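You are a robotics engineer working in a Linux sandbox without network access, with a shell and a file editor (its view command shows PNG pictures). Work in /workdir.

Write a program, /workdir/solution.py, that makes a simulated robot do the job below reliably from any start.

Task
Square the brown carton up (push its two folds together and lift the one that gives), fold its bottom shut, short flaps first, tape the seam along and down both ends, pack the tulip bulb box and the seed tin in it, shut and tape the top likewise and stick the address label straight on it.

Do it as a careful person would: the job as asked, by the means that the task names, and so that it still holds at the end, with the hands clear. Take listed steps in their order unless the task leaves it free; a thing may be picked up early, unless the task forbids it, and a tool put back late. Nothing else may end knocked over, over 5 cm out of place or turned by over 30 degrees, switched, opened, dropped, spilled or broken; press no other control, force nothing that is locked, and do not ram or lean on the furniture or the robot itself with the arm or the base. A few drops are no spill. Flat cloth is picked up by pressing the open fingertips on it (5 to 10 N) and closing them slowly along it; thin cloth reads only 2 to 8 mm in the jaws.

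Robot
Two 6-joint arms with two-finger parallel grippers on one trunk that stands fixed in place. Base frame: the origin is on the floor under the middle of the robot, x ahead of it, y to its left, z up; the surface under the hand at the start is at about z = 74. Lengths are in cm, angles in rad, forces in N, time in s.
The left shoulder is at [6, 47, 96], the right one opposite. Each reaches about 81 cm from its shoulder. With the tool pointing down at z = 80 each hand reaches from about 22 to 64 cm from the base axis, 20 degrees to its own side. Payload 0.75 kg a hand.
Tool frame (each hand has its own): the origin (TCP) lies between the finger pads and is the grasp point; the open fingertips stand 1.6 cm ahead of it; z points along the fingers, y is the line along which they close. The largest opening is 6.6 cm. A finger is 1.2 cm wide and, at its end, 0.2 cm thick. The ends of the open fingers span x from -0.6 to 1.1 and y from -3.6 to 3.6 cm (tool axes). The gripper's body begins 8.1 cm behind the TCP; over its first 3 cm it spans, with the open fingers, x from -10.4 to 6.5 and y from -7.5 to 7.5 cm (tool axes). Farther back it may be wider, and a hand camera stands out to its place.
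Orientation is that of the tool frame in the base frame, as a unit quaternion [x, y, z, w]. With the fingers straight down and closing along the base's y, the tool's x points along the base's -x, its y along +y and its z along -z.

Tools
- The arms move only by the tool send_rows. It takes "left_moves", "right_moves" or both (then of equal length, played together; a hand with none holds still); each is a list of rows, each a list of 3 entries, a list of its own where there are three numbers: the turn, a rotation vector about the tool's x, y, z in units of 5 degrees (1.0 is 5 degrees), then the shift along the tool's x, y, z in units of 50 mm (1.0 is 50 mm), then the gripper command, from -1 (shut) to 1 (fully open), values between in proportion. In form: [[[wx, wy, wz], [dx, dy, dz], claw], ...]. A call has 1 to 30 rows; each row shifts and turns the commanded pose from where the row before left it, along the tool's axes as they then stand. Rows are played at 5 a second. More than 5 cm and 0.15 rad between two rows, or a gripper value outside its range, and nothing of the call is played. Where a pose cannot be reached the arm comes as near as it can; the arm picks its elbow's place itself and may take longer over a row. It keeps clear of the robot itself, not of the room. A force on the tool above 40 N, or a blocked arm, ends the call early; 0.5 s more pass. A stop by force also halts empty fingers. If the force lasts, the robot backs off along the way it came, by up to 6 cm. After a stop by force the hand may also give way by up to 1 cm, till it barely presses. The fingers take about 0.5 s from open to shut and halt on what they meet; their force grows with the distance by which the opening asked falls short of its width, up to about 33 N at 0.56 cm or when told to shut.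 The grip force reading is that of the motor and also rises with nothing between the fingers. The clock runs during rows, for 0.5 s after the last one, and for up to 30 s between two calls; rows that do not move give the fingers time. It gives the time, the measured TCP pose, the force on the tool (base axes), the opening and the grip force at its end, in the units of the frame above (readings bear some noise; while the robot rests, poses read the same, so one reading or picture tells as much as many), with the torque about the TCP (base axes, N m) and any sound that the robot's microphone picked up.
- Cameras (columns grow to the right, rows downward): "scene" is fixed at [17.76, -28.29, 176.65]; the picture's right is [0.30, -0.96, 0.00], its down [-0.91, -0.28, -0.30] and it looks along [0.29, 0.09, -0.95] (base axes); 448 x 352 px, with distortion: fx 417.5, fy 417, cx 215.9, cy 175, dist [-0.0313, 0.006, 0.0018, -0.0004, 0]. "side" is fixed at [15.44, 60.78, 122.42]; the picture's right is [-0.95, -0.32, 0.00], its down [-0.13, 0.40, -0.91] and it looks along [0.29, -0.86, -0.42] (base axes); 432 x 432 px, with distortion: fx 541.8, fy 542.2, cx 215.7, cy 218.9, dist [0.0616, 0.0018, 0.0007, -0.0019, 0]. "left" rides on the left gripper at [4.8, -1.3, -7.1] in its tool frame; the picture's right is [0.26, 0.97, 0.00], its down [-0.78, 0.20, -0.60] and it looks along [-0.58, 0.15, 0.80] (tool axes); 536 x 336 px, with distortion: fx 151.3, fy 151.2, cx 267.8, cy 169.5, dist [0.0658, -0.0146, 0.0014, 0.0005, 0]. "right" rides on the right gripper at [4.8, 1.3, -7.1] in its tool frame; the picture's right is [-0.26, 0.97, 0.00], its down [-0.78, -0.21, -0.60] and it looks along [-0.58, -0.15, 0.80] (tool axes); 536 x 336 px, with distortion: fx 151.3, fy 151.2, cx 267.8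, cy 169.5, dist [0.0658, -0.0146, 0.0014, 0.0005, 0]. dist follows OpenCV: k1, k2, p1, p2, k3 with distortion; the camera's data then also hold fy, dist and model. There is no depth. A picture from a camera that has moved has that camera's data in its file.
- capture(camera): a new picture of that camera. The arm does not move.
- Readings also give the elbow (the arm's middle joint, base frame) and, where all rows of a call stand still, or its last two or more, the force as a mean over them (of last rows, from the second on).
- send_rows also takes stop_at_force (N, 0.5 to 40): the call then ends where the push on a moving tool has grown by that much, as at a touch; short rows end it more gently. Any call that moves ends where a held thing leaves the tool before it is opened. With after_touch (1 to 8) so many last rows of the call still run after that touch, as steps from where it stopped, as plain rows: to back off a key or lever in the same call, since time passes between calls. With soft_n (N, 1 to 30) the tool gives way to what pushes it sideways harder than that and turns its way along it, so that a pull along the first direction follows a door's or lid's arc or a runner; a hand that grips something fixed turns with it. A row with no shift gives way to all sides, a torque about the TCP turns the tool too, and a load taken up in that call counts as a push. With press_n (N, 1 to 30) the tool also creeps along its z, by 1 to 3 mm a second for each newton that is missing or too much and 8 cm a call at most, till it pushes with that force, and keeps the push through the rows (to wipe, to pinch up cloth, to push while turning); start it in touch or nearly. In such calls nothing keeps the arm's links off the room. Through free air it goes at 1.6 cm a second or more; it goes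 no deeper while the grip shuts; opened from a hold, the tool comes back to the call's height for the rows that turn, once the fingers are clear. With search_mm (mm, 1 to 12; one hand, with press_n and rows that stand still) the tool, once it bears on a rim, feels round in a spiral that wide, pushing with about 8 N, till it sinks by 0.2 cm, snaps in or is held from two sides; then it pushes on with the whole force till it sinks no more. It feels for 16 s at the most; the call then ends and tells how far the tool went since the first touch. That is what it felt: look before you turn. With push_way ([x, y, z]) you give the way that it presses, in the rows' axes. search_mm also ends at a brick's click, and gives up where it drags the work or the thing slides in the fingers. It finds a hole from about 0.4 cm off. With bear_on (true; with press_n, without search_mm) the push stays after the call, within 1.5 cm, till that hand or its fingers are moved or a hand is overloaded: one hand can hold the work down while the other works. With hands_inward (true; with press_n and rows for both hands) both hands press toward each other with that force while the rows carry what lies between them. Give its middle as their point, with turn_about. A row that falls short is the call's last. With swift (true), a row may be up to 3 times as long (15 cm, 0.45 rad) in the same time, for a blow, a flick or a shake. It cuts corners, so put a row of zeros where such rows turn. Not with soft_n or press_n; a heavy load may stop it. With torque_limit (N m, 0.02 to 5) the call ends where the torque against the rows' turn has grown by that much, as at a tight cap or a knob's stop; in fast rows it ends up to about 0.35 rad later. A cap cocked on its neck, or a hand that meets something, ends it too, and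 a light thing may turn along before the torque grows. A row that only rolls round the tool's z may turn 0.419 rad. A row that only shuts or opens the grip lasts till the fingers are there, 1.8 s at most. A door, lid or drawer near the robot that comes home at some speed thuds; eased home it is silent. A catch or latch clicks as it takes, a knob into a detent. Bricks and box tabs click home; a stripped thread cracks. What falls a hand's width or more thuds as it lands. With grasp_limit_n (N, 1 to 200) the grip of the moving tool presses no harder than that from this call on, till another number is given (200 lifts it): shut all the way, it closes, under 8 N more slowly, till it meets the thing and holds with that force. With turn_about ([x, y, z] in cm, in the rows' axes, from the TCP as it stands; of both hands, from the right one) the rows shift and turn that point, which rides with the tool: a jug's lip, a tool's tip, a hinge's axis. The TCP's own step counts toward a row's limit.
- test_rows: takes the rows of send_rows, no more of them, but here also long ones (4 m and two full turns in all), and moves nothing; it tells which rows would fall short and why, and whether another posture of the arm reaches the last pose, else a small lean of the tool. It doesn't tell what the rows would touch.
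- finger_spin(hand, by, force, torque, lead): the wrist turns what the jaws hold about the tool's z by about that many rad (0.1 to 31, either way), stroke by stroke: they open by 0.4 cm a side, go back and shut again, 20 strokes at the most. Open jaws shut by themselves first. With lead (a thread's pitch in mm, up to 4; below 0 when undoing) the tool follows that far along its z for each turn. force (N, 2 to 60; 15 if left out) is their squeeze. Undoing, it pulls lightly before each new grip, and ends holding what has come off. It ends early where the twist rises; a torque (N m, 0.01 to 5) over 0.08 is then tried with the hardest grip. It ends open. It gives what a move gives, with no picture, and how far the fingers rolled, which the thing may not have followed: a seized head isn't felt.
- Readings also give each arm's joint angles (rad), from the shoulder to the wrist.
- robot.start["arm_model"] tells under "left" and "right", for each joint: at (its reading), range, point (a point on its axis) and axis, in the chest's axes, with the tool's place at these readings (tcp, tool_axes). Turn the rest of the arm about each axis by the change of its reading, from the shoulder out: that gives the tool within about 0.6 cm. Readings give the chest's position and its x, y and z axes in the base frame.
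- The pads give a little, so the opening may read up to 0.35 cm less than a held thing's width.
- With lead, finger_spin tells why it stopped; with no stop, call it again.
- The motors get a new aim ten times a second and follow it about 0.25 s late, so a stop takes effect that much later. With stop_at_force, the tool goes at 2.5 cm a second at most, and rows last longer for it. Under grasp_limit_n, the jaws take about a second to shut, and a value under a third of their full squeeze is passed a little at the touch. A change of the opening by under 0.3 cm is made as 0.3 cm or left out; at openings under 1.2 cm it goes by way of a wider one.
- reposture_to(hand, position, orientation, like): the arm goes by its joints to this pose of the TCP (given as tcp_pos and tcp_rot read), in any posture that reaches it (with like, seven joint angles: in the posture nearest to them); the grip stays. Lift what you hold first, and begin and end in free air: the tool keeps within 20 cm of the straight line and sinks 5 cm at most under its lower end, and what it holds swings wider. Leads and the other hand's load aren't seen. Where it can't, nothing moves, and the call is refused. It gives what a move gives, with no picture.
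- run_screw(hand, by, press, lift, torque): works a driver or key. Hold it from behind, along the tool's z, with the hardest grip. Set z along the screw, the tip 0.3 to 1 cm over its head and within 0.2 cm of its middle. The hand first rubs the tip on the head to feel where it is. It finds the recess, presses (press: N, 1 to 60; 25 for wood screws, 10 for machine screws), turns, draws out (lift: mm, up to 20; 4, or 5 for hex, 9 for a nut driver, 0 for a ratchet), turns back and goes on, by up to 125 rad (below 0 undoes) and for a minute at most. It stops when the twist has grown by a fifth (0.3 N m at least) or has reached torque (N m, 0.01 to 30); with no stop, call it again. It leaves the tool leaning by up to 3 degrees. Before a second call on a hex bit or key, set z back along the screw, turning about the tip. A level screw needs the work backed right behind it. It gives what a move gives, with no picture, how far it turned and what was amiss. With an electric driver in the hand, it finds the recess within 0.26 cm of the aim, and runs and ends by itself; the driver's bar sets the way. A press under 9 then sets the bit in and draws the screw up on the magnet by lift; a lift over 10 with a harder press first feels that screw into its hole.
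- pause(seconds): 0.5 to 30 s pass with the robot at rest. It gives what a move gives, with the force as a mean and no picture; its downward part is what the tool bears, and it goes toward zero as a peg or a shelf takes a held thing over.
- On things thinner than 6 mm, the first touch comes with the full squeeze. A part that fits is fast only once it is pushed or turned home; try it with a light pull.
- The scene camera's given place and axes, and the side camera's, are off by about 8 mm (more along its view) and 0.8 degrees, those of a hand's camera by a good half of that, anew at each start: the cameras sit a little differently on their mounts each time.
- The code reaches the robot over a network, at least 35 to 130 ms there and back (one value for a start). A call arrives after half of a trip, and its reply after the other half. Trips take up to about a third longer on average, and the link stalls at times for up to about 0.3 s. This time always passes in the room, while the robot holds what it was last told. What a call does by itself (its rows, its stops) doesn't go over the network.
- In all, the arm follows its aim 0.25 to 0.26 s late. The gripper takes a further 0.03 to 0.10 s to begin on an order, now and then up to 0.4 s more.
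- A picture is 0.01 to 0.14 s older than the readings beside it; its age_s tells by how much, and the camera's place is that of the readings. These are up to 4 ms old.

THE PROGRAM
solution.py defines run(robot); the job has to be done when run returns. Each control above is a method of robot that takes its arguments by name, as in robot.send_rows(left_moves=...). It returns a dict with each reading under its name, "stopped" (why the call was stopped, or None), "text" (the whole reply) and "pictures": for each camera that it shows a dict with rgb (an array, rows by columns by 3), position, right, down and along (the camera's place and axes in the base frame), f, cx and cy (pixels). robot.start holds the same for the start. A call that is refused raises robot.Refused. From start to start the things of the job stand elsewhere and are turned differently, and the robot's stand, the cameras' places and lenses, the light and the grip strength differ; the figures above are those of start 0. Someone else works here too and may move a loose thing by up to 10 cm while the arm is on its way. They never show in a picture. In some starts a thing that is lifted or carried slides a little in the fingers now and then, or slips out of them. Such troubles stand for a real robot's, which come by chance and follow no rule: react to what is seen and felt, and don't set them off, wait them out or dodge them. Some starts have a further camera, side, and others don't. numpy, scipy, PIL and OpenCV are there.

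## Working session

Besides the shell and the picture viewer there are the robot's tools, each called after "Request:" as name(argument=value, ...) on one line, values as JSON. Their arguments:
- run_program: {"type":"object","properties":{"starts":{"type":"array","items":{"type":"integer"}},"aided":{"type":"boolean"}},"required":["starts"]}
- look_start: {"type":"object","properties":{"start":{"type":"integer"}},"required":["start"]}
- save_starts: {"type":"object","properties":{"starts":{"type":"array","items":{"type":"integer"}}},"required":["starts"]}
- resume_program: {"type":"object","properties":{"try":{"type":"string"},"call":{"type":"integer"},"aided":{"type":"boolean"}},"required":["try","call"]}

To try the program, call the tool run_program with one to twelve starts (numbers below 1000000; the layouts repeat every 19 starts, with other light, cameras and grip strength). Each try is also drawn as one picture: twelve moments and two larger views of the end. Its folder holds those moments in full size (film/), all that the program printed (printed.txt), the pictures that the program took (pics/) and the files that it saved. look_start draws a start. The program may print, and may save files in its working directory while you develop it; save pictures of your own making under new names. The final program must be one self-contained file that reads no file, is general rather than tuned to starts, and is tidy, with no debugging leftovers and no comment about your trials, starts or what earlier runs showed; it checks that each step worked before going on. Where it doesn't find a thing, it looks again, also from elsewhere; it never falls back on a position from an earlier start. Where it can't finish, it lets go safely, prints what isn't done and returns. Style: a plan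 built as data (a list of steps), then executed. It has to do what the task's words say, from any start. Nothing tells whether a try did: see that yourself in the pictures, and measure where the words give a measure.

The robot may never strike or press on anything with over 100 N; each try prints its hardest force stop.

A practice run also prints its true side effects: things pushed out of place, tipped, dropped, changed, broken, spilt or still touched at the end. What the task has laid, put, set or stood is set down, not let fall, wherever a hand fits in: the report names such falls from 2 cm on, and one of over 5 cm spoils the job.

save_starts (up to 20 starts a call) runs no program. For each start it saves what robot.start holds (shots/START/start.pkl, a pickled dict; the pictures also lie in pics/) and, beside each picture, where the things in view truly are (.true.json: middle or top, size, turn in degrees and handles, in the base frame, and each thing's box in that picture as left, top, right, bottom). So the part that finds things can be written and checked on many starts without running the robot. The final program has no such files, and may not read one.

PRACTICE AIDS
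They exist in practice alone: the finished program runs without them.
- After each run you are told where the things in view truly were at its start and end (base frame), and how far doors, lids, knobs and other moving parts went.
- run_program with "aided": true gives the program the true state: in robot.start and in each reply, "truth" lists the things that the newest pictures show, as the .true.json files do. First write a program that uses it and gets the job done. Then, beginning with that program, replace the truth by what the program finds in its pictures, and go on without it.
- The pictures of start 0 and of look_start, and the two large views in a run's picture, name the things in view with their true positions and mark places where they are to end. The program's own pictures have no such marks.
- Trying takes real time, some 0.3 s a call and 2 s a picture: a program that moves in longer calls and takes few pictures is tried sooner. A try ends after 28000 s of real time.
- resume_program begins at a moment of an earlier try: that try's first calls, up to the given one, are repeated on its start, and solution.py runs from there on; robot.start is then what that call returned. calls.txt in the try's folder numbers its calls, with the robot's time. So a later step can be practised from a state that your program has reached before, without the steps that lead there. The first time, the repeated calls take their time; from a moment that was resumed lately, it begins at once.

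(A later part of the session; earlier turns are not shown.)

Request:
run_program(starts=[342,343,344,345,346,347,348,349,350,351,352,353])

```text
start 342: the program ran to its end; ended at 1232 s after 698 calls; force stops 0; side effects: none; picture: runs/152_start342/film.png
truly, at the start (base frame, cm): brown carton middle [43.0, -22.6, 74.2], turned -95.0 degrees; tulip bulb box middle [40.0, 0.1, 77.5], turned 1.0 degrees; brown carton inside top [38.6, -22.2, 81.8], turned -95.0 degrees; seed tin middle [44.1, 11.4, 77.7], turned -57.0 degrees; address label middle [60.1, -1.1, 81.5], turned -90.0 degrees; brown carton back wall middle [41.8, -37.5, 75.1], turned to 178.0 degrees (shut 90.0, open 0.0); brown carton back bottom flap middle [33.0, -36.8, 75.1], turned to 0.0 degrees (shut 90.0, open 0.0); brown carton back top flap middle [50.7, -38.2, 75.1], turned to 0.0 degrees (shut 90.0, open 0.0); brown carton left bottom flap middle [34.8, -18.9, 74.8], turned to 0.0 degrees (shut 90.0, open 0.0); brown carton left wall middle [43.3, -19.6, 74.8], turned to 2.0 degrees (shut 90.0, open 0.0); brown carton front bottom flap middle [34.2, -21.8, 74.2], turned to 0.0 degrees (shut 90.0, open 0.0); label feeder middle [62.7, -1.1, 77.7], turned -90.0 degrees; brown carton front top flap middle [51.9, -23.3, 74.2], turned to 0.0 degrees (shut 90.0, open 0.0); brown carton left top flap middle [51.7, -20.2, 74.8], turned to 0.0 degrees (shut 90.0, open 0.0); red tape gun middle [49.5, -60.9, 76.9], turned -7.0 degrees
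truly, at the end (base frame, cm): brown carton middle [51.5, -16.4, 79.2], turned -65.0 degrees; tulip bulb box middle [44.4, -20.1, 77.8], turned 23.0 degrees; seed tin middle [43.4, -14.2, 78.5], turned 54.0 degrees; address label middle [47.7, -18.0, 84.5], turned -154.0 degrees
truly, parts that move: brown carton back wall turns from 90 (shut) to 0 (open) degrees: 178 at the start, 45 to 178 on the way, 91.7 at the end; brown carton back bottom flap turns from 90 (shut) to 0 (open) degrees: 0 at the start, -6.3 to 90.5 on the way, 90 at the end; brown carton back top flap turns from 90 (shut) to 0 (open) degrees: 0 at the start, -1.6 to 90.3 on the way, 90.2 at the end; brown carton left bottom flap turns from 90 (shut) to 0 (open) degrees: 0 at the start, 0 to 97 on the way, 89.7 at the end; brown carton left wall turns from 90 (shut) to 0 (open) degrees: 2 at the start, 2 to 135 on the way, 88.3 at the end; brown carton front bottom flap turns from 90 (shut) to 0 (open) degrees: 0 at the start, 0 to 90.3 on the way, 90 at the end; brown carton front top flap turns from 90 (shut) to 0 (open) degrees: 0 at the start, 0 to 90.5 on the way, 90.2 at the end; brown carton left top flap turns from 90 (shut) to 0 (open) degrees: 0 at the start, -1.4 to 94.9 on the way, 89.9 at the end
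Trouble with 'put the tape gun back': stopped in row 7 (right hand): the held thing left the tool; the commanded pose is now the measured one
The carton is packed, taped and labelled.

start 343: the program ran to its end; ended at 1116 s after 665 calls; force stops 0; side effects: none; picture: runs/152_start343/film.png
truly, at the start (base frame, cm): brown carton middle [45.0, -22.0, 74.2], turned -90.0 degrees; tulip bulb box middle [40.5, -3.3, 77.5], turned -2.0 degrees; brown carton inside top [40.5, -22.0, 81.8], turned -90.0 degrees; seed tin middle [47.4, 8.4, 77.7], turned -31.0 degrees; address label middle [59.0, 1.5, 81.5], turned -90.0 degrees; brown carton back bottom flap middle [36.1, -37.0, 75.1], turned to 0.0 degrees (shut 90.0, open 0.0); brown carton back wall middle [45.0, -37.0, 75.1], turned to 178.0 degrees (shut 90.0, open 0.0); brown carton right bottom flap middle [36.5, -40.0, 74.4], turned to -0.0 degrees (shut 90.0, open 0.0); brown carton right wall middle [45.0, -40.0, 74.4], turned to 2.0 degrees (shut 90.0, open 0.0); brown carton front bottom flap middle [36.1, -22.0, 74.2], turned to 0.0 degrees (shut 90.0, open 0.0); brown carton left bottom flap middle [36.5, -19.0, 74.8], turned to 0.0 degrees (shut 90.0, open 0.0); brown carton left wall middle [45.0, -19.0, 74.8], turned to 2.0 degrees (shut 90.0, open 0.0); brown carton back top flap middle [53.9, -37.0, 75.1], turned to 0.0 degrees (shut 90.0, open 0.0); brown carton right top flap middle [53.5, -40.0, 74.4], turned to -0.0 degrees (shut 90.0, open 0.0); brown carton front top flap middle [53.9, -22.0, 74.2], turned to 0.0 degrees (shut 90.0, open 0.0); brown carton left top flap middle [53.5, -19.0, 74.8], turned to 0.0 degrees (shut 90.0, open 0.0)
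truly, at the end (base frame, cm): tulip bulb box middle [43.5, -17.5, 77.8], turned 24.0 degrees; brown carton inside top [43.5, -17.3, 74.8], turned -65.0 degrees; seed tin middle [42.6, -11.3, 78.5], turned 83.0 degrees; address label middle [46.1, -15.7, 84.5], turned -155.0 degrees
truly, parts that move: brown carton back bottom flap turns from 90 (shut) to 0 (open) degrees: 0 at the start, -6.3 to 90.3 on the way, 90 at the end; brown carton back wall turns from 90 (shut) to 0 (open) degrees: 178 at the start, 45 to 178 on the way, 91.7 at the end; brown carton right bottom flap turns from 90 (shut) to 0 (open) degrees: -0 at the start, -0 to 136.6 on the way, 89.7 at the end; brown carton right wall turns from 90 (shut) to 0 (open) degrees: 2 at the start, 2 to 135 on the way, 88.3 at the end; brown carton front bottom flap turns from 90 (shut) to 0 (open) degrees: 0 at the start, 0 to 90.3 on the way, 90 at the end; brown carton left bottom flap turns from 90 (shut) to 0 (open) degrees: 0 at the start, 0 to 91.8 on the way, 89.7 at the end; brown carton left wall turns from 90 (shut) to 0 (open) degrees: 2 at the start, 2 to 135 on the way, 88.3 at the end; brown carton back top flap turns from 90 (shut) to 0 (open) degrees: 0 at the start, -0.1 to 90.3 on the way, 90.2 at the end
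Trouble with 'stand the tulip bulb box out of the way': the tulip bulb box has been moved
The carton is packed, taped and labelled.

start 344: the program ran to its end; ended at 1116 s after 667 calls; force stops 0; side effects: none; picture: runs/152_start344/film.png
truly, at the start (base frame, cm): brown carton middle [38.5, -20.2, 74.2], turned -79.0 degrees; tulip bulb box middle [35.2, -0.4, 77.5], turned 172.0 degrees; brown carton inside top [34.1, -21.0, 81.8], turned -79.0 degrees; seed tin middle [40.1, 13.6, 77.7], turned 23.0 degrees; address label middle [47.0, 0.7, 81.5], turned -97.0 degrees; label feeder middle [49.6, 0.4, 77.7], turned -97.0 degrees; brown carton left wall middle [38.0, -17.2, 74.8], turned to 2.0 degrees (shut 90.0, open 0.0); brown carton left top flap middle [46.3, -15.7, 74.8], turned to 0.0 degrees (shut 90.0, open 0.0); brown carton left bottom flap middle [29.6, -18.8, 74.8], turned to 0.0 degrees (shut 90.0, open 0.0); brown carton front bottom flap middle [29.8, -21.8, 74.2], turned to 0.0 degrees (shut 90.0, open 0.0); brown carton front top flap middle [47.2, -18.6, 74.2], turned to 0.0 degrees (shut 90.0, open 0.0); brown carton back bottom flap middle [32.5, -36.6, 75.1], turned to 0.0 degrees (shut 90.0, open 0.0); brown carton back wall middle [41.2, -34.9, 75.1], turned to 178.0 degrees (shut 90.0, open 0.0); brown carton right bottom flap middle [33.4, -39.5, 74.4], turned to -0.0 degrees (shut 90.0, open 0.0); brown carton back top flap middle [50.0, -33.3, 75.1], turned to 0.0 degrees (shut 90.0, open 0.0); brown carton right top flap middle [50.1, -36.4, 74.4], turned to -0.0 degrees (shut 90.0, open 0.0)
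truly, at the end (base frame, cm): brown carton middle [40.3, -13.3, 79.2], turned -76.0 degrees; tulip bulb box middle [32.9, -15.1, 77.8], turned -167.0 degrees; brown carton inside top [32.9, -15.1, 74.8], turned -76.0 degrees; seed tin middle [32.9, -9.1, 78.5], turned 133.0 degrees; address label middle [36.2, -14.2, 84.5], turned -166.0 degrees; red tape gun middle [38.8, -52.6, 76.9], turned 0.0 degrees
truly, parts that move: brown carton left wall turns from 90 (shut) to 0 (open) degrees: 2 at the start, 2 to 135 on the way, 88.4 at the end; brown carton left top flap turns from 90 (shut) to 0 (open) degrees: 0 at the start, -2.4 to 93.6 on the way, 89.9 at the end; brown carton left bottom flap turns from 90 (shut) to 0 (open) degrees: 0 at the start, 0 to 96.2 on the way, 89.7 at the end; brown carton front bottom flap turns from 90 (shut) to 0 (open) degrees: 0 at the start, -9 to 90.3 on the way, 90 at the end; brown carton front top flap turns from 90 (shut) to 0 (open) degrees: 0 at the start, 0 to 90.4 on the way, 90.2 at the end; brown carton back bottom flap turns from 90 (shut) to 0 (open) degrees: 0 at the start, -11.2 to 90.5 on the way, 90 at the end; brown carton back wall turns from 90 (shut) to 0 (open) degrees: 178 at the start, 45 to 178 on the way, 91.6 at the end; brown carton right bottom flap turns from 90 (shut) to 0 (open) degrees: -0 at the start, -0 to 132 on the way, 89.7 at the end
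Trouble with 'slide the flat carton to where there is room': the flat carton did not come along
The carton is packed, taped and labelled.

start 345: the program ran to its end; ended at 1094 s after 662 calls; force stops 0; side effects: none; picture: runs/152_start345/film.png
truly, at the start (base frame, cm): tulip bulb box middle [36.4, 3.7, 77.5], turned 53.0 degrees; brown carton inside top [44.4, -15.0, 81.8], turned -101.0 degrees; seed tin middle [31.9, 22.2, 77.7], turned -168.0 degrees; address label middle [52.2, 4.2, 81.5], turned -99.0 degrees; brown carton left bottom flap middle [41.0, -11.2, 74.8], turned to 0.0 degrees (shut 90.0, open 0.0); brown carton front bottom flap middle [40.0, -14.1, 74.2], turned to 0.0 degrees (shut 90.0, open 0.0); brown carton back bottom flap middle [37.1, -28.8, 75.1], turned to 0.0 degrees (shut 90.0, open 0.0); brown carton left wall middle [49.3, -12.9, 74.8], turned to 2.0 degrees (shut 90.0, open 0.0); brown carton back wall middle [45.8, -30.6, 75.1], turned to 178.0 degrees (shut 90.0, open 0.0); brown carton right bottom flap middle [36.9, -31.9, 74.4], turned to -0.0 degrees (shut 90.0, open 0.0); brown carton right wall middle [45.2, -33.5, 74.4], turned to 2.0 degrees (shut 90.0, open 0.0); brown carton left top flap middle [57.7, -14.5, 74.8], turned to 0.0 degrees (shut 90.0, open 0.0); brown carton front top flap middle [57.5, -17.6, 74.2], turned to 0.0 degrees (shut 90.0, open 0.0); brown carton back top flap middle [54.6, -32.3, 75.1], turned to 0.0 degrees (shut 90.0, open 0.0); label feeder middle [54.7, 3.8, 77.7], turned -99.0 degrees; red tape gun middle [43.9, -51.2, 76.9], turned 16.0 degrees
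truly, at the end (base frame, cm): brown carton middle [45.4, -7.6, 79.2], turned -66.0 degrees; tulip bulb box middle [38.7, -10.8, 77.8], turned -156.0 degrees; brown carton inside top [38.4, -10.8, 74.8], turned -66.0 degrees; seed tin middle [37.8, -4.9, 78.5], turned -57.0 degrees; address label middle [41.6, -9.5, 84.5], turned -155.0 degrees; red tape gun middle [43.9, -51.3, 76.9], turned 17.0 degrees
truly, parts that move: brown carton left bottom flap turns from 90 (shut) to 0 (open) degrees: 0 at the start, 0 to 105.5 on the way, 89.7 at the end; brown carton front bottom flap turns from 90 (shut) to 0 (open) degrees: 0 at the start, -0.5 to 90.3 on the way, 90 at the end; brown carton back bottom flap turns from 90 (shut) to 0 (open) degrees: 0 at the start, -10.3 to 90.4 on the way, 90 at the end; brown carton left wall turns from 90 (shut) to 0 (open) degrees: 2 at the start, 2 to 135 on the way, 87.8 at the end; brown carton back wall turns from 90 (shut) to 0 (open) degrees: 178 at the start, 45 to 178 on the way, 92.2 at the end; brown carton right bottom flap turns from 90 (shut) to 0 (open) degrees: -0 at the start, -0 to 132.3 on the way, 89.7 at the end; brown carton right wall turns from 90 (shut) to 0 (open) degrees: 2 at the start, 2 to 135 on the way, 87.8 at the end; brown carton left top flap turns from 90 (shut) to 0 (open) degrees: 0 at the start, -1.7 to 93 on the way, 89.9 at the end
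The carton is packed, taped and labelled.

start 346: the program ran to its end; ended at 1023 s after 632 calls; force stops 0; side effects: none; picture: runs/152_start346/film.png
truly, at the start (base frame, cm): brown carton middle [36.9, -9.4, 74.2], turned -96.0 degrees; tulip bulb box middle [34.3, 11.4, 77.5], turned -30.0 degrees; brown carton inside top [32.4, -8.9, 81.8], turned -96.0 degrees; seed tin middle [30.4, 23.0, 77.7], turned 141.0 degrees; address label middle [55.1, 17.2, 81.5], turned -88.0 degrees; brown carton left wall middle [37.2, -6.4, 74.8], turned to 2.0 degrees (shut 90.0, open 0.0); brown carton left bottom flap middle [28.8, -5.5, 74.8], turned to 0.0 degrees (shut 90.0, open 0.0); brown carton front bottom flap middle [28.0, -8.4, 74.2], turned to 0.0 degrees (shut 90.0, open 0.0); brown carton back wall middle [35.3, -24.3, 75.1], turned to 178.0 degrees (shut 90.0, open 0.0); brown carton back bottom flap middle [26.5, -23.3, 75.1], turned to 0.0 degrees (shut 90.0, open 0.0); brown carton left top flap middle [45.6, -7.3, 74.8], turned to 0.0 degrees (shut 90.0, open 0.0); brown carton front top flap middle [45.7, -10.3, 74.2], turned to 0.0 degrees (shut 90.0, open 0.0); brown carton back top flap middle [44.1, -25.2, 75.1], turned to 0.0 degrees (shut 90.0, open 0.0); label feeder middle [57.7, 17.3, 77.7], turned -88.0 degrees; red tape gun middle [47.1, -46.5, 76.9], turned 25.0 degrees
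truly, at the end (base frame, cm): brown carton middle [46.3, -6.4, 79.2], turned -61.0 degrees; tulip bulb box middle [39.5, -10.4, 77.8], turned 26.0 degrees; brown carton inside top [39.6, -10.2, 74.8], turned -61.0 degrees; seed tin middle [38.0, -4.8, 78.5], turned -104.0 degrees; address label middle [42.4, -8.5, 84.5], turned -151.0 degrees
truly, parts that move: brown carton left wall turns from 90 (shut) to 0 (open) degrees: 2 at the start, 2 to 135 on the way, 89 at the end; brown carton left bottom flap turns from 90 (shut) to 0 (open) degrees: 0 at the start, 0 to 97.4 on the way, 89.7 at the end; brown carton front bottom flap turns from 90 (shut) to 0 (open) degrees: 0 at the start, 0 to 90.3 on the way, 90 at the end; brown carton back wall turns from 90 (shut) to 0 (open) degrees: 178 at the start, 45 to 178 on the way, 91 at the end; brown carton back bottom flap turns from 90 (shut) to 0 (open) degrees: 0 at the start, -6.5 to 90.5 on the way, 90 at the end; brown carton left top flap turns from 90 (shut) to 0 (open) degrees: 0 at the start, -1.5 to 95.6 on the way, 89.9 at the end; brown carton front top flap turns from 90 (shut) to 0 (open) degrees: 0 at the start, 0 to 90.3 on the way, 90.3 at the end; brown carton back top flap turns from 90 (shut) to 0 (open) degrees: 0 at the start, -1.6 to 90.3 on the way, 90.2 at the end
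The carton is packed, taped and labelled.

start 347: the program ran to its end; ended at 1105 s after 675 calls; force stops 0; side effects: none; picture: runs/152_start347/film.png
truly, at the start (base frame, cm): brown carton middle [38.9, -20.7, 74.2], turned -83.0 degrees; tulip bulb box middle [37.7, 1.1, 77.5], turned -22.0 degrees; brown carton inside top [34.4, -21.3, 81.8], turned -83.0 degrees; seed tin middle [34.9, 12.7, 77.7], turned 31.0 degrees; address label middle [59.1, 3.6, 81.5], turned -65.0 degrees; brown carton left wall middle [38.5, -17.8, 74.8], turned to 2.0 degrees (shut 90.0, open 0.0); brown carton left bottom flap middle [30.1, -18.7, 74.8], turned to 0.0 degrees (shut 90.0, open 0.0); brown carton front bottom flap middle [30.1, -21.8, 74.2], turned to 0.0 degrees (shut 90.0, open 0.0); brown carton left top flap middle [47.0, -16.8, 74.8], turned to 0.0 degrees (shut 90.0, open 0.0); brown carton front top flap middle [47.7, -19.7, 74.2], turned to 0.0 degrees (shut 90.0, open 0.0); brown carton back wall middle [40.6, -35.6, 75.1], turned to 178.0 degrees (shut 90.0, open 0.0); brown carton back bottom flap middle [31.8, -36.7, 75.1], turned to 0.0 degrees (shut 90.0, open 0.0); brown carton right wall middle [41.0, -38.6, 74.4], turned to 2.0 degrees (shut 90.0, open 0.0); brown carton right bottom flap middle [32.5, -39.6, 74.4], turned to -0.0 degrees (shut 90.0, open 0.0); brown carton back top flap middle [49.5, -34.6, 75.1], turned to 0.0 degrees (shut 90.0, open 0.0); label feeder middle [61.5, 4.7, 77.7], turned -65.0 degrees
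truly, at the end (base frame, cm): brown carton middle [51.1, -15.7, 79.2], turned -65.0 degrees; tulip bulb box middle [44.1, -18.9, 78.0], turned 20.0 degrees; brown carton inside top [44.1, -19.0, 74.8], turned -65.0 degrees; seed tin middle [43.0, -13.3, 78.5], turned 128.0 degrees; address label middle [47.4, -17.5, 84.5], turned -152.0 degrees; red tape gun middle [42.6, -56.5, 76.9], turned 12.0 degrees
truly, parts that move: brown carton left wall turns from 90 (shut) to 0 (open) degrees: 2 at the start, 2 to 135 on the way, 88.1 at the end; brown carton left bottom flap turns from 90 (shut) to 0 (open) degrees: 0 at the start, 0 to 95.9 on the way, 89.7 at the end; brown carton front bottom flap turns from 90 (shut) to 0 (open) degrees: 0 at the start, 0 to 90.3 on the way, 90 at the end; brown carton left top flap turns from 90 (shut) to 0 (open) degrees: 0 at the start, -3.5 to 99 on the way, 89.9 at the end; brown carton front top flap turns from 90 (shut) to 0 (open) degrees: 0 at the start, -0.8 to 90.4 on the way, 90.2 at the end; brown carton back wall turns from 90 (shut) to 0 (open) degrees: 178 at the start, 45 to 178 on the way, 91.9 at the end; brown carton back bottom flap turns from 90 (shut) to 0 (open) degrees: 0 at the start, -7 to 90.5 on the way, 90 at the end; brown carton right wall turns from 90 (shut) to 0 (open) degrees: 2 at the start, 2 to 135 on the way, 88.1 at the end
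Trouble with 'pack the seed tin': stopped in row 7 (left hand): the held thing left the tool; the commanded pose is now the measured one
Trouble with 'pack the seed tin': stopped in row 6 (left hand): the held thing left the tool; the commanded pose is now the measured one
The carton is packed, taped and labelled.

start 348: the program ran to its end; ended at 1297 s after 765 calls; force stops 0; side effects: none; picture: runs/152_start348/film.png
truly, at the start (base frame, cm): brown carton middle [36.5, -21.0, 74.2], turned -82.0 degrees; tulip bulb box middle [28.7, 4.3, 77.5], turned -4.0 degrees; brown carton inside top [32.1, -21.6, 81.8], turned -82.0 degrees; seed tin middle [24.1, 14.9, 77.7], turned 22.0 degrees; address label middle [47.0, 12.0, 81.5], turned -66.0 degrees; brown carton left wall middle [36.1, -18.0, 74.8], turned to 2.0 degrees (shut 90.0, open 0.0); brown carton left bottom flap middle [27.7, -19.2, 74.8], turned to 0.0 degrees (shut 90.0, open 0.0); brown carton left top flap middle [44.5, -16.8, 74.8], turned to 0.0 degrees (shut 90.0, open 0.0); brown carton front bottom flap middle [27.7, -22.2, 74.2], turned to 0.0 degrees (shut 90.0, open 0.0); brown carton front top flap middle [45.3, -19.7, 74.2], turned to 0.0 degrees (shut 90.0, open 0.0); brown carton back wall middle [38.6, -35.8, 75.1], turned to 178.0 degrees (shut 90.0, open 0.0); brown carton back bottom flap middle [29.8, -37.0, 75.1], turned to 0.0 degrees (shut 90.0, open 0.0); brown carton back top flap middle [47.4, -34.6, 75.1], turned to 0.0 degrees (shut 90.0, open 0.0); brown carton right wall middle [39.0, -38.8, 74.4], turned to 2.0 degrees (shut 90.0, open 0.0); brown carton right bottom flap middle [30.6, -40.0, 74.4], turned to -0.0 degrees (shut 90.0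, open 0.0); brown carton right top flap middle [47.4, -37.6, 74.4], turned to -0.0 degrees (shut 90.0, open 0.0)
truly, at the end (base frame, cm): brown carton middle [45.4, -7.0, 79.2], turned -62.0 degrees; tulip bulb box middle [38.5, -10.9, 77.8], turned 25.0 degrees; brown carton inside top [38.6, -10.6, 74.8], turned -62.0 degrees; seed tin middle [37.2, -5.5, 78.5], turned 107.0 degrees; address label middle [42.0, -9.1, 84.5], turned -151.0 degrees; red tape gun middle [37.7, -54.9, 76.9], turned -2.0 degrees
truly, parts that move: brown carton left wall turns from 90 (shut) to 0 (open) degrees: 2 at the start, 2 to 135 on the way, 88.2 at the end; brown carton left bottom flap turns from 90 (shut) to 0 (open) degrees: 0 at the start, 0 to 95.8 on the way, 89.7 at the end; brown carton left top flap turns from 90 (shut) to 0 (open) degrees: 0 at the start, -1.4 to 99.9 on the way, 90 at the end; brown carton front bottom flap turns from 90 (shut) to 0 (open) degrees: 0 at the start, -0.1 to 90.3 on the way, 90 at the end; brown carton front top flap turns from 90 (shut) to 0 (open) degrees: 0 at the start, -0.1 to 90.3 on the way, 90.3 at the end; brown carton back wall turns from 90 (shut) to 0 (open) degrees: 178 at the start, 45 to 178 on the way, 91.8 at the end; brown carton back bottom flap turns from 90 (shut) to 0 (open) degrees: 0 at the start, -11.3 to 90.4 on the way, 90 at the end; brown carton back top flap turns from 90 (shut) to 0 (open) degrees: 0 at the start, -1.5 to 90.3 on the way, 90.2 at the end
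Trouble with 'stand the tulip bulb box out of the way': stopped in row 6 (left hand): the held thing left the tool; the commanded pose is now the measured one
Trouble with 'stand the tulip bulb box out of the way': stopped in row 5 (left hand): the held thing left the tool; the commanded pose is now the measured one
Trouble with 'put the tape gun back': stopped in row 13 (right hand): the held thing left the tool; the commanded pose is now the measured one
Trouble with 'put the tape gun back again': stopped in row 13 (right hand): the held thing left the tool; the commanded pose is now the measured one
The carton is packed, taped and labelled.

start 349: the program ran to its end; ended at 1059 s after 627 calls; force stops 0; side effects: none; picture: runs/152_start349/film.png
truly, at the start (base frame, cm): brown carton middle [35.8, -10.6, 74.2], turned -88.0 degrees; tulip bulb box middle [29.3, 10.2, 77.5], turned 1.0 degrees; brown carton inside top [31.4, -10.8, 81.8], turned -88.0 degrees; seed tin middle [27.2, 18.5, 77.7], turned -98.0 degrees; address label middle [48.2, 11.4, 81.5], turned -112.0 degrees; brown carton back wall middle [36.4, -25.6, 75.1], turned to 178.0 degrees (shut 90.0, open 0.0); brown carton left wall middle [35.7, -7.6, 74.8], turned to 2.0 degrees (shut 90.0, open 0.0); brown carton back top flap middle [45.3, -25.2, 75.1], turned to 0.0 degrees (shut 90.0, open 0.0); brown carton front top flap middle [44.7, -10.2, 74.2], turned to 0.0 degrees (shut 90.0, open 0.0); brown carton left top flap middle [44.2, -7.2, 74.8], turned to 0.0 degrees (shut 90.0, open 0.0); brown carton right wall middle [36.5, -28.6, 74.4], turned to 2.0 degrees (shut 90.0, open 0.0); brown carton back bottom flap middle [27.5, -25.9, 75.1], turned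 to 0.0 degrees (shut 90.0, open 0.0); brown carton front bottom flap middle [26.9, -10.9, 74.2], turned to 0.0 degrees (shut 90.0, open 0.0); brown carton left bottom flap middle [27.2, -7.9, 74.8], turned to 0.0 degrees (shut 90.0, open 0.0); brown carton right top flap middle [45.0, -28.2, 74.4], turned to -0.0 degrees (shut 90.0, open 0.0); brown carton right bottom flap middle [28.0, -28.9, 74.4], turned to -0.0 degrees (shut 90.0, open 0.0)
truly, at the end (base frame, cm): tulip bulb box middle [40.0, -9.9, 78.0], turned 23.0 degrees; brown carton inside top [39.5, -9.8, 74.8], turned -63.0 degrees; seed tin middle [38.2, -4.2, 78.5], turned 15.0 degrees; address label middle [42.2, -8.3, 84.5], turned -153.0 degrees; red tape gun middle [36.3, -49.3, 76.9], turned 18.0 degrees
truly, parts that move: brown carton back wall turns from 90 (shut) to 0 (open) degrees: 178 at the start, 45.1 to 178 on the way, 91.4 at the end; brown carton left wall turns from 90 (shut) to 0 (open) degrees: 2 at the start, 2 to 134.9 on the way, 88.6 at the end; brown carton back top flap turns from 90 (shut) to 0 (open) degrees: 0 at the start, -2.3 to 90.3 on the way, 90.2 at the end; brown carton front top flap turns from 90 (shut) to 0 (open) degrees: 0 at the start, 0 to 90.5 on the way, 90.2 at the end; brown carton left top flap turns from 90 (shut) to 0 (open) degrees: 0 at the start, -3.1 to 96.9 on the way, 89.9 at the end; brown carton right wall turns from 90 (shut) to 0 (open) degrees: 2 at the start, 2 to 134.9 on the way, 88.6 at the end; brown carton back bottom flap turns from 90 (shut) to 0 (open) degrees: 0 at the start, -10.7 to 90.3 on the way, 90 at the end; brown carton front bottom flap turns from 90 (shut) to 0 (open) degrees: 0 at the start, -9 to 90.3 on the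 way, 90 at the end
Trouble with 'stand the tulip bulb box out of the way': the tulip bulb box has been moved
The carton is packed, taped and labelled.

start 350: the program ran to its end; ended at 1027 s after 618 calls; force stops 0; side effects: none; picture: runs/152_start350/film.png
truly, at the start (base frame, cm): brown carton middle [38.8, -20.0, 74.2], turned -81.0 degrees; tulip bulb box middle [27.4, 3.6, 77.5], turned -33.0 degrees; brown carton inside top [34.4, -20.7, 81.8], turned -81.0 degrees; seed tin middle [31.5, 17.3, 77.7], turned -39.0 degrees; address label middle [48.3, 6.1, 81.5], turned -85.0 degrees; brown carton back wall middle [41.1, -34.9, 75.1], turned to 178.0 degrees (shut 90.0, open 0.0); brown carton left wall middle [38.4, -17.1, 74.8], turned to 2.0 degrees (shut 90.0, open 0.0); brown carton back bottom flap middle [32.3, -36.2, 75.1], turned to 0.0 degrees (shut 90.0, open 0.0); brown carton front bottom flap middle [30.1, -21.4, 74.2], turned to 0.0 degrees (shut 90.0, open 0.0); brown carton left bottom flap middle [30.0, -18.3, 74.8], turned to 0.0 degrees (shut 90.0, open 0.0); brown carton right wall middle [41.5, -37.9, 74.4], turned to 2.0 degrees (shut 90.0, open 0.0); brown carton back top flap middle [49.9, -33.5, 75.1], turned to 0.0 degrees (shut 90.0, open 0.0); brown carton front top flap middle [47.6, -18.7, 74.2], turned to 0.0 degrees (shut 90.0, open 0.0); brown carton left top flap middle [46.8, -15.8, 74.8], turned to 0.0 degrees (shut 90.0, open 0.0); brown carton right bottom flap middle [33.1, -39.1, 74.4], turned to -0.0 degrees (shut 90.0, open 0.0); label feeder middle [50.9, 6.3, 77.7], turned -85.0 degrees
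truly, at the end (base frame, cm): brown carton middle [42.7, -8.2, 79.2], turned -68.0 degrees; tulip bulb box middle [35.2, -11.1, 78.0], turned 15.0 degrees; brown carton inside top [35.5, -11.1, 74.8], turned -68.0 degrees; seed tin middle [34.6, -5.6, 78.5], turned 68.0 degrees; address label middle [38.6, -9.6, 84.5], turned -158.0 degrees; red tape gun middle [37.9, -54.5, 76.9], turned -2.0 degrees
truly, parts that move: brown carton back wall turns from 90 (shut) to 0 (open) degrees: 178 at the start, 45 to 178 on the way, 91.1 at the end; brown carton left wall turns from 90 (shut) to 0 (open) degrees: 2 at the start, 2 to 135 on the way, 88.9 at the end; brown carton back bottom flap turns from 90 (shut) to 0 (open) degrees: 0 at the start, -7.4 to 90.5 on the way, 90 at the end; brown carton front bottom flap turns from 90 (shut) to 0 (open) degrees: 0 at the start, -0.3 to 90.3 on the way, 90 at the end; brown carton left bottom flap turns from 90 (shut) to 0 (open) degrees: 0 at the start, 0 to 94.3 on the way, 89.7 at the end; brown carton right wall turns from 90 (shut) to 0 (open) degrees: 2 at the start, 2 to 135 on the way, 88.9 at the end; brown carton back top flap turns from 90 (shut) to 0 (open) degrees: 0 at the start, -2.6 to 90.3 on the way, 90.2 at the end; brown carton front top flap turns from 90 (shut) to 0 (open) degrees: 0 at the start, 0 to 90.3 on the way, 90.3 at the end
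The carton is packed, taped and labelled.

start 351: the program ran to its end; ended at 1042 s after 622 calls; force stops 0; side effects: none; picture: runs/152_start351/film.png
truly, at the start (base frame, cm): brown carton middle [37.6, -13.2, 74.2], turned -85.0 degrees; tulip bulb box middle [34.9, 6.6, 77.5], turned 53.0 degrees; brown carton inside top [33.2, -13.6, 81.8], turned -85.0 degrees; seed tin middle [35.6, 21.8, 77.7], turned -147.0 degrees; address label middle [51.4, 12.9, 81.5], turned -100.0 degrees; brown carton left bottom flap middle [28.9, -11.0, 74.8], turned to 0.0 degrees (shut 90.0, open 0.0); brown carton left wall middle [37.3, -10.2, 74.8], turned to 2.0 degrees (shut 90.0, open 0.0); brown carton front bottom flap middle [28.8, -14.0, 74.2], turned to 0.0 degrees (shut 90.0, open 0.0); label feeder middle [53.9, 12.5, 77.7], turned -100.0 degrees; brown carton left top flap middle [45.8, -9.5, 74.8], turned to 0.0 degrees (shut 90.0, open 0.0); brown carton front top flap middle [46.5, -12.4, 74.2], turned to 0.0 degrees (shut 90.0, open 0.0); brown carton back bottom flap middle [30.1, -29.0, 75.1], turned to 0.0 degrees (shut 90.0, open 0.0); brown carton back wall middle [39.0, -28.2, 75.1], turned to 178.0 degrees (shut 90.0, open 0.0); brown carton right bottom flap middle [30.8, -31.9, 74.4], turned to -0.0 degrees (shut 90.0, open 0.0); brown carton right wall middle [39.2, -31.2, 74.4], turned to 2.0 degrees (shut 90.0, open 0.0); brown carton back top flap middle [47.8, -27.4, 75.1], turned to 0.0 degrees (shut 90.0, open 0.0)
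truly, at the end (base frame, cm): brown carton middle [46.0, -7.0, 79.2], turned -65.0 degrees; tulip bulb box middle [38.9, -10.3, 78.0], turned 19.0 degrees; brown carton inside top [39.1, -10.2, 74.8], turned -65.0 degrees; seed tin middle [37.9, -4.6, 78.5], turned -39.0 degrees; address label middle [41.9, -8.9, 84.5], turned -154.0 degrees; red tape gun middle [47.3, -55.5, 76.9], turned 7.0 degrees
truly, parts that move: brown carton left bottom flap turns from 90 (shut) to 0 (open) degrees: 0 at the start, 0 to 96.6 on the way, 89.7 at the end; brown carton left wall turns from 90 (shut) to 0 (open) degrees: 2 at the start, 2 to 134.8 on the way, 88.2 at the end; brown carton front bottom flap turns from 90 (shut) to 0 (open) degrees: 0 at the start, 0 to 90.3 on the way, 90 at the end; brown carton left top flap turns from 90 (shut) to 0 (open) degrees: 0 at the start, -3.5 to 96.7 on the way, 89.9 at the end; brown carton front top flap turns from 90 (shut) to 0 (open) degrees: 0 at the start, -0.7 to 90.3 on the way, 90.2 at the end; brown carton back bottom flap turns from 90 (shut) to 0 (open) degrees: 0 at the start, -6.7 to 90.4 on the way, 90 at the end; brown carton back wall turns from 90 (shut) to 0 (open) degrees: 178 at the start, 45.2 to 178 on the way, 91.8 at the end; brown carton right bottom flap turns from 90 (shut) to 0 (open) degrees: -0 at the start, -0 to 129.4 on the way, 89.7 at the end
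Trouble with 'stand the tulip bulb box out of the way': the tulip bulb box has been moved
The carton is packed, taped and labelled.

start 352: the program ran to its end; ended at 1129 s after 667 calls; force stops 0; side effects: none; picture: runs/152_start352/film.png
truly, at the start (base frame, cm): brown carton middle [30.9, -13.8, 74.2], turned -74.0 degrees; tulip bulb box middle [30.0, 10.5, 77.5], turned 23.0 degrees; brown carton inside top [26.6, -15.1, 81.8], turned -74.0 degrees; seed tin middle [35.3, 21.9, 77.7], turned -112.0 degrees; address label middle [49.9, 14.2, 81.5], turned -83.0 degrees; label feeder middle [52.5, 14.5, 77.7], turned -83.0 degrees; brown carton left wall middle [30.1, -10.9, 74.8], turned to 2.0 degrees (shut 90.0, open 0.0); brown carton left top flap middle [38.3, -8.6, 74.8], turned to 0.0 degrees (shut 90.0, open 0.0); brown carton left bottom flap middle [21.9, -13.3, 74.8], turned to 0.0 degrees (shut 90.0, open 0.0); brown carton front top flap middle [39.5, -11.4, 74.2], turned to 0.0 degrees (shut 90.0, open 0.0); brown carton front bottom flap middle [22.4, -16.3, 74.2], turned to 0.0 degrees (shut 90.0, open 0.0); brown carton back wall middle [35.0, -28.3, 75.1], turned to 178.0 degrees (shut 90.0, open 0.0); brown carton back top flap middle [43.6, -25.8, 75.1], turned to 0.0 degrees (shut 90.0, open 0.0); brown carton back bottom flap middle [26.5, -30.7, 75.1], turned to 0.0 degrees (shut 90.0, open 0.0); brown carton right wall middle [35.9, -31.2, 74.4], turned to 2.0 degrees (shut 90.0, open 0.0); brown carton right top flap middle [44.0, -28.8, 74.4], turned to -0.0 degrees (shut 90.0, open 0.0)
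truly, at the end (base frame, cm): brown carton middle [44.1, -7.7, 79.2], turned -67.0 degrees; tulip bulb box middle [36.9, -10.9, 77.9], turned 21.0 degrees; brown carton inside top [37.0, -10.7, 74.8], turned -67.0 degrees; seed tin middle [36.1, -4.6, 78.5], turned -11.0 degrees; address label middle [40.1, -9.1, 84.5], turned -158.0 degrees; red tape gun middle [39.9, -49.5, 76.9], turned 9.0 degrees
truly, parts that move: brown carton left wall turns from 90 (shut) to 0 (open) degrees: 2 at the start, 2 to 135 on the way, 88.9 at the end; brown carton left top flap turns from 90 (shut) to 0 (open) degrees: 0 at the start, -3.1 to 97.8 on the way, 89.9 at the end; brown carton left bottom flap turns from 90 (shut) to 0 (open) degrees: 0 at the start, 0 to 96 on the way, 89.7 at the end; brown carton front top flap turns from 90 (shut) to 0 (open) degrees: 0 at the start, 0 to 90.3 on the way, 90.2 at the end; brown carton front bottom flap turns from 90 (shut) to 0 (open) degrees: 0 at the start, 0 to 90.3 on the way, 90 at the end; brown carton back wall turns from 90 (shut) to 0 (open) degrees: 178 at the start, 45 to 178 on the way, 91.1 at the end; brown carton back top flap turns from 90 (shut) to 0 (open) degrees: 0 at the start, -1.5 to 90.3 on the way, 90.2 at the end; brown carton back bottom flap turns from 90 (shut) to 0 (open) degrees: 0 at the start, -7.5 to 90.4 on the way, 90 at the end
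Trouble with 'take the tape gun': stopped in row 18 (right hand): the held thing left the tool; the commanded pose is now the measured one
The carton is packed, taped and labelled.

start 353: the program ran to its end; ended at 1207 s after 716 calls; force stops 0; side effects: none; picture: runs/152_start353/film.png
truly, at the start (base frame, cm): brown carton middle [35.0, -27.0, 74.2], turned -90.0 degrees; tulip bulb box middle [38.7, -7.2, 77.5], turned -97.0 degrees; brown carton inside top [30.5, -27.0, 81.8], turned -90.0 degrees; seed tin middle [28.4, -9.9, 77.7], turned 46.0 degrees; address label middle [49.0, -3.5, 81.5], turned -90.0 degrees; brown carton left bottom flap middle [26.5, -24.0, 74.8], turned to 0.0 degrees (shut 90.0, open 0.0); brown carton back wall middle [35.0, -42.0, 75.1], turned to 178.0 degrees (shut 90.0, open 0.0); brown carton left wall middle [35.0, -24.0, 74.8], turned to 2.0 degrees (shut 90.0, open 0.0); brown carton back bottom flap middle [26.1, -42.0, 75.1], turned to 0.0 degrees (shut 90.0, open 0.0); label feeder middle [51.6, -3.5, 77.7], turned -90.0 degrees; brown carton front bottom flap middle [26.1, -27.0, 74.2], turned to 0.0 degrees (shut 90.0, open 0.0); brown carton right wall middle [35.0, -45.0, 74.4], turned to 2.0 degrees (shut 90.0, open 0.0); brown carton right bottom flap middle [26.5, -45.0, 74.4], turned to -0.0 degrees (shut 90.0, open 0.0); brown carton back top flap middle [43.9, -42.0, 75.1], turned to 0.0 degrees (shut 90.0, open 0.0); brown carton front top flap middle [43.9, -27.0, 74.2], turned to 0.0 degrees (shut 90.0, open 0.0); brown carton left top flap middle [43.5, -24.0, 74.8], turned to 0.0 degrees (shut 90.0, open 0.0)
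truly, at the end (base frame, cm): brown carton middle [42.5, -19.3, 79.2], turned -73.0 degrees; tulip bulb box middle [35.0, -21.5, 78.0], turned 11.0 degrees; brown carton inside top [35.2, -21.5, 74.8], turned -73.0 degrees; seed tin middle [35.1, -15.7, 78.5], turned 150.0 degrees; address label middle [38.0, -20.5, 84.5], turned -163.0 degrees; red tape gun middle [39.2, -65.6, 76.9], turned 9.0 degrees; brown carton right top flap middle [37.1, -28.2, 83.9], turned to 89.9 degrees (shut 90.0, open 0.0)
truly, parts that move: brown carton left bottom flap turns from 90 (shut) to 0 (open) degrees: 0 at the start, 0 to 92.6 on the way, 89.7 at the end; brown carton back wall turns from 90 (shut) to 0 (open) degrees: 178 at the start, 45 to 178 on the way, 91.2 at the end; brown carton left wall turns from 90 (shut) to 0 (open) degrees: 2 at the start, 2 to 135 on the way, 88.8 at the end; brown carton back bottom flap turns from 90 (shut) to 0 (open) degrees: 0 at the start, -11 to 90.4 on the way, 90 at the end; brown carton front bottom flap turns from 90 (shut) to 0 (open) degrees: 0 at the start, -1 to 90.3 on the way, 90 at the end; brown carton right wall turns from 90 (shut) to 0 (open) degrees: 2 at the start, 2 to 135 on the way, 88.8 at the end; brown carton right bottom flap turns from 90 (shut) to 0 (open) degrees: -0 at the start, -0 to 129.2 on the way, 89.7 at the end; brown carton back top flap turns from 90 (shut) to 0 (open) degrees: 0 at the start, -2.2 to 90.3 on the way, 90.2 at the end
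Trouble with 'take the tape gun': stopped in row 8 (right hand): the held thing left the tool; the commanded pose is now the measured one
Trouble with 'put the tape gun back': stopped in row 16 (right hand): the held thing left the tool; the commanded pose is now the measured one
The carton is packed, taped and labelled.
```

```bash
cd /workdir; python3 t90.py 152; cat t90.py; ls runs/152_start342 runs/152_start342/film
```

```text
runs/152_start342 runs/152_start343 runs/152_start344 runs/152_start345 runs/152_start346 runs/152_start347 runs/152_start348 runs/152_start349 runs/152_start350 runs/152_start351 runs/152_start352 runs/152_start353 import sys,glob,json,numpy as np
from PIL import Image
run=sys.argv[1]; ims=[]
for d in sorted(glob.glob(f'runs/{run}_start*')):
    fs=sorted(glob.glob(d+'/pics/*_scene.png'),key=lambda f:int(f.split('/')[-1].split('_')[0]))
    im=Image.open(fs[-1]).convert('RGB'); a=np.asarray(im).astype(float)+12; l=np.log(a)
    m=(l[...,0]-l[...,1]>0.1)&(l[...,1]-l[...,2]>0.25); m[:,290:]=0
    from scipy import ndimage
    lab,n=ndimage.label(ndimage.binary_opening(m,iterations=2)); k=1+np.argmax(np.bincount(lab.ravel())[1:]); y,x=ndimage.center_of_mass(lab==k)
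    ims.append(im.crop((int(x-65),int(y-65),int(x+65),int(y+65))).resize((300,300),Image.BICUBIC)); print(d,end=' ')
W=Image.new('RGB',(1200,300*((len(ims)+3)//4)))
for i,im in enumerate(ims): W.paste(im,(300*(i%4),300*(i//4)))
W.save('v/a.png')
runs/152_start342:
calls.txt
film
film.png
pics
printed.txt
solution.py

runs/152_start342/film:
00_0s.png
01_79s.png
02_142s.png
03_256s.png
04_368s.png
05_522s.png
06_637s.png
07_757s.png
08_895s.png
09_1093s.png
10_1184s.png
11_1232s.png
```

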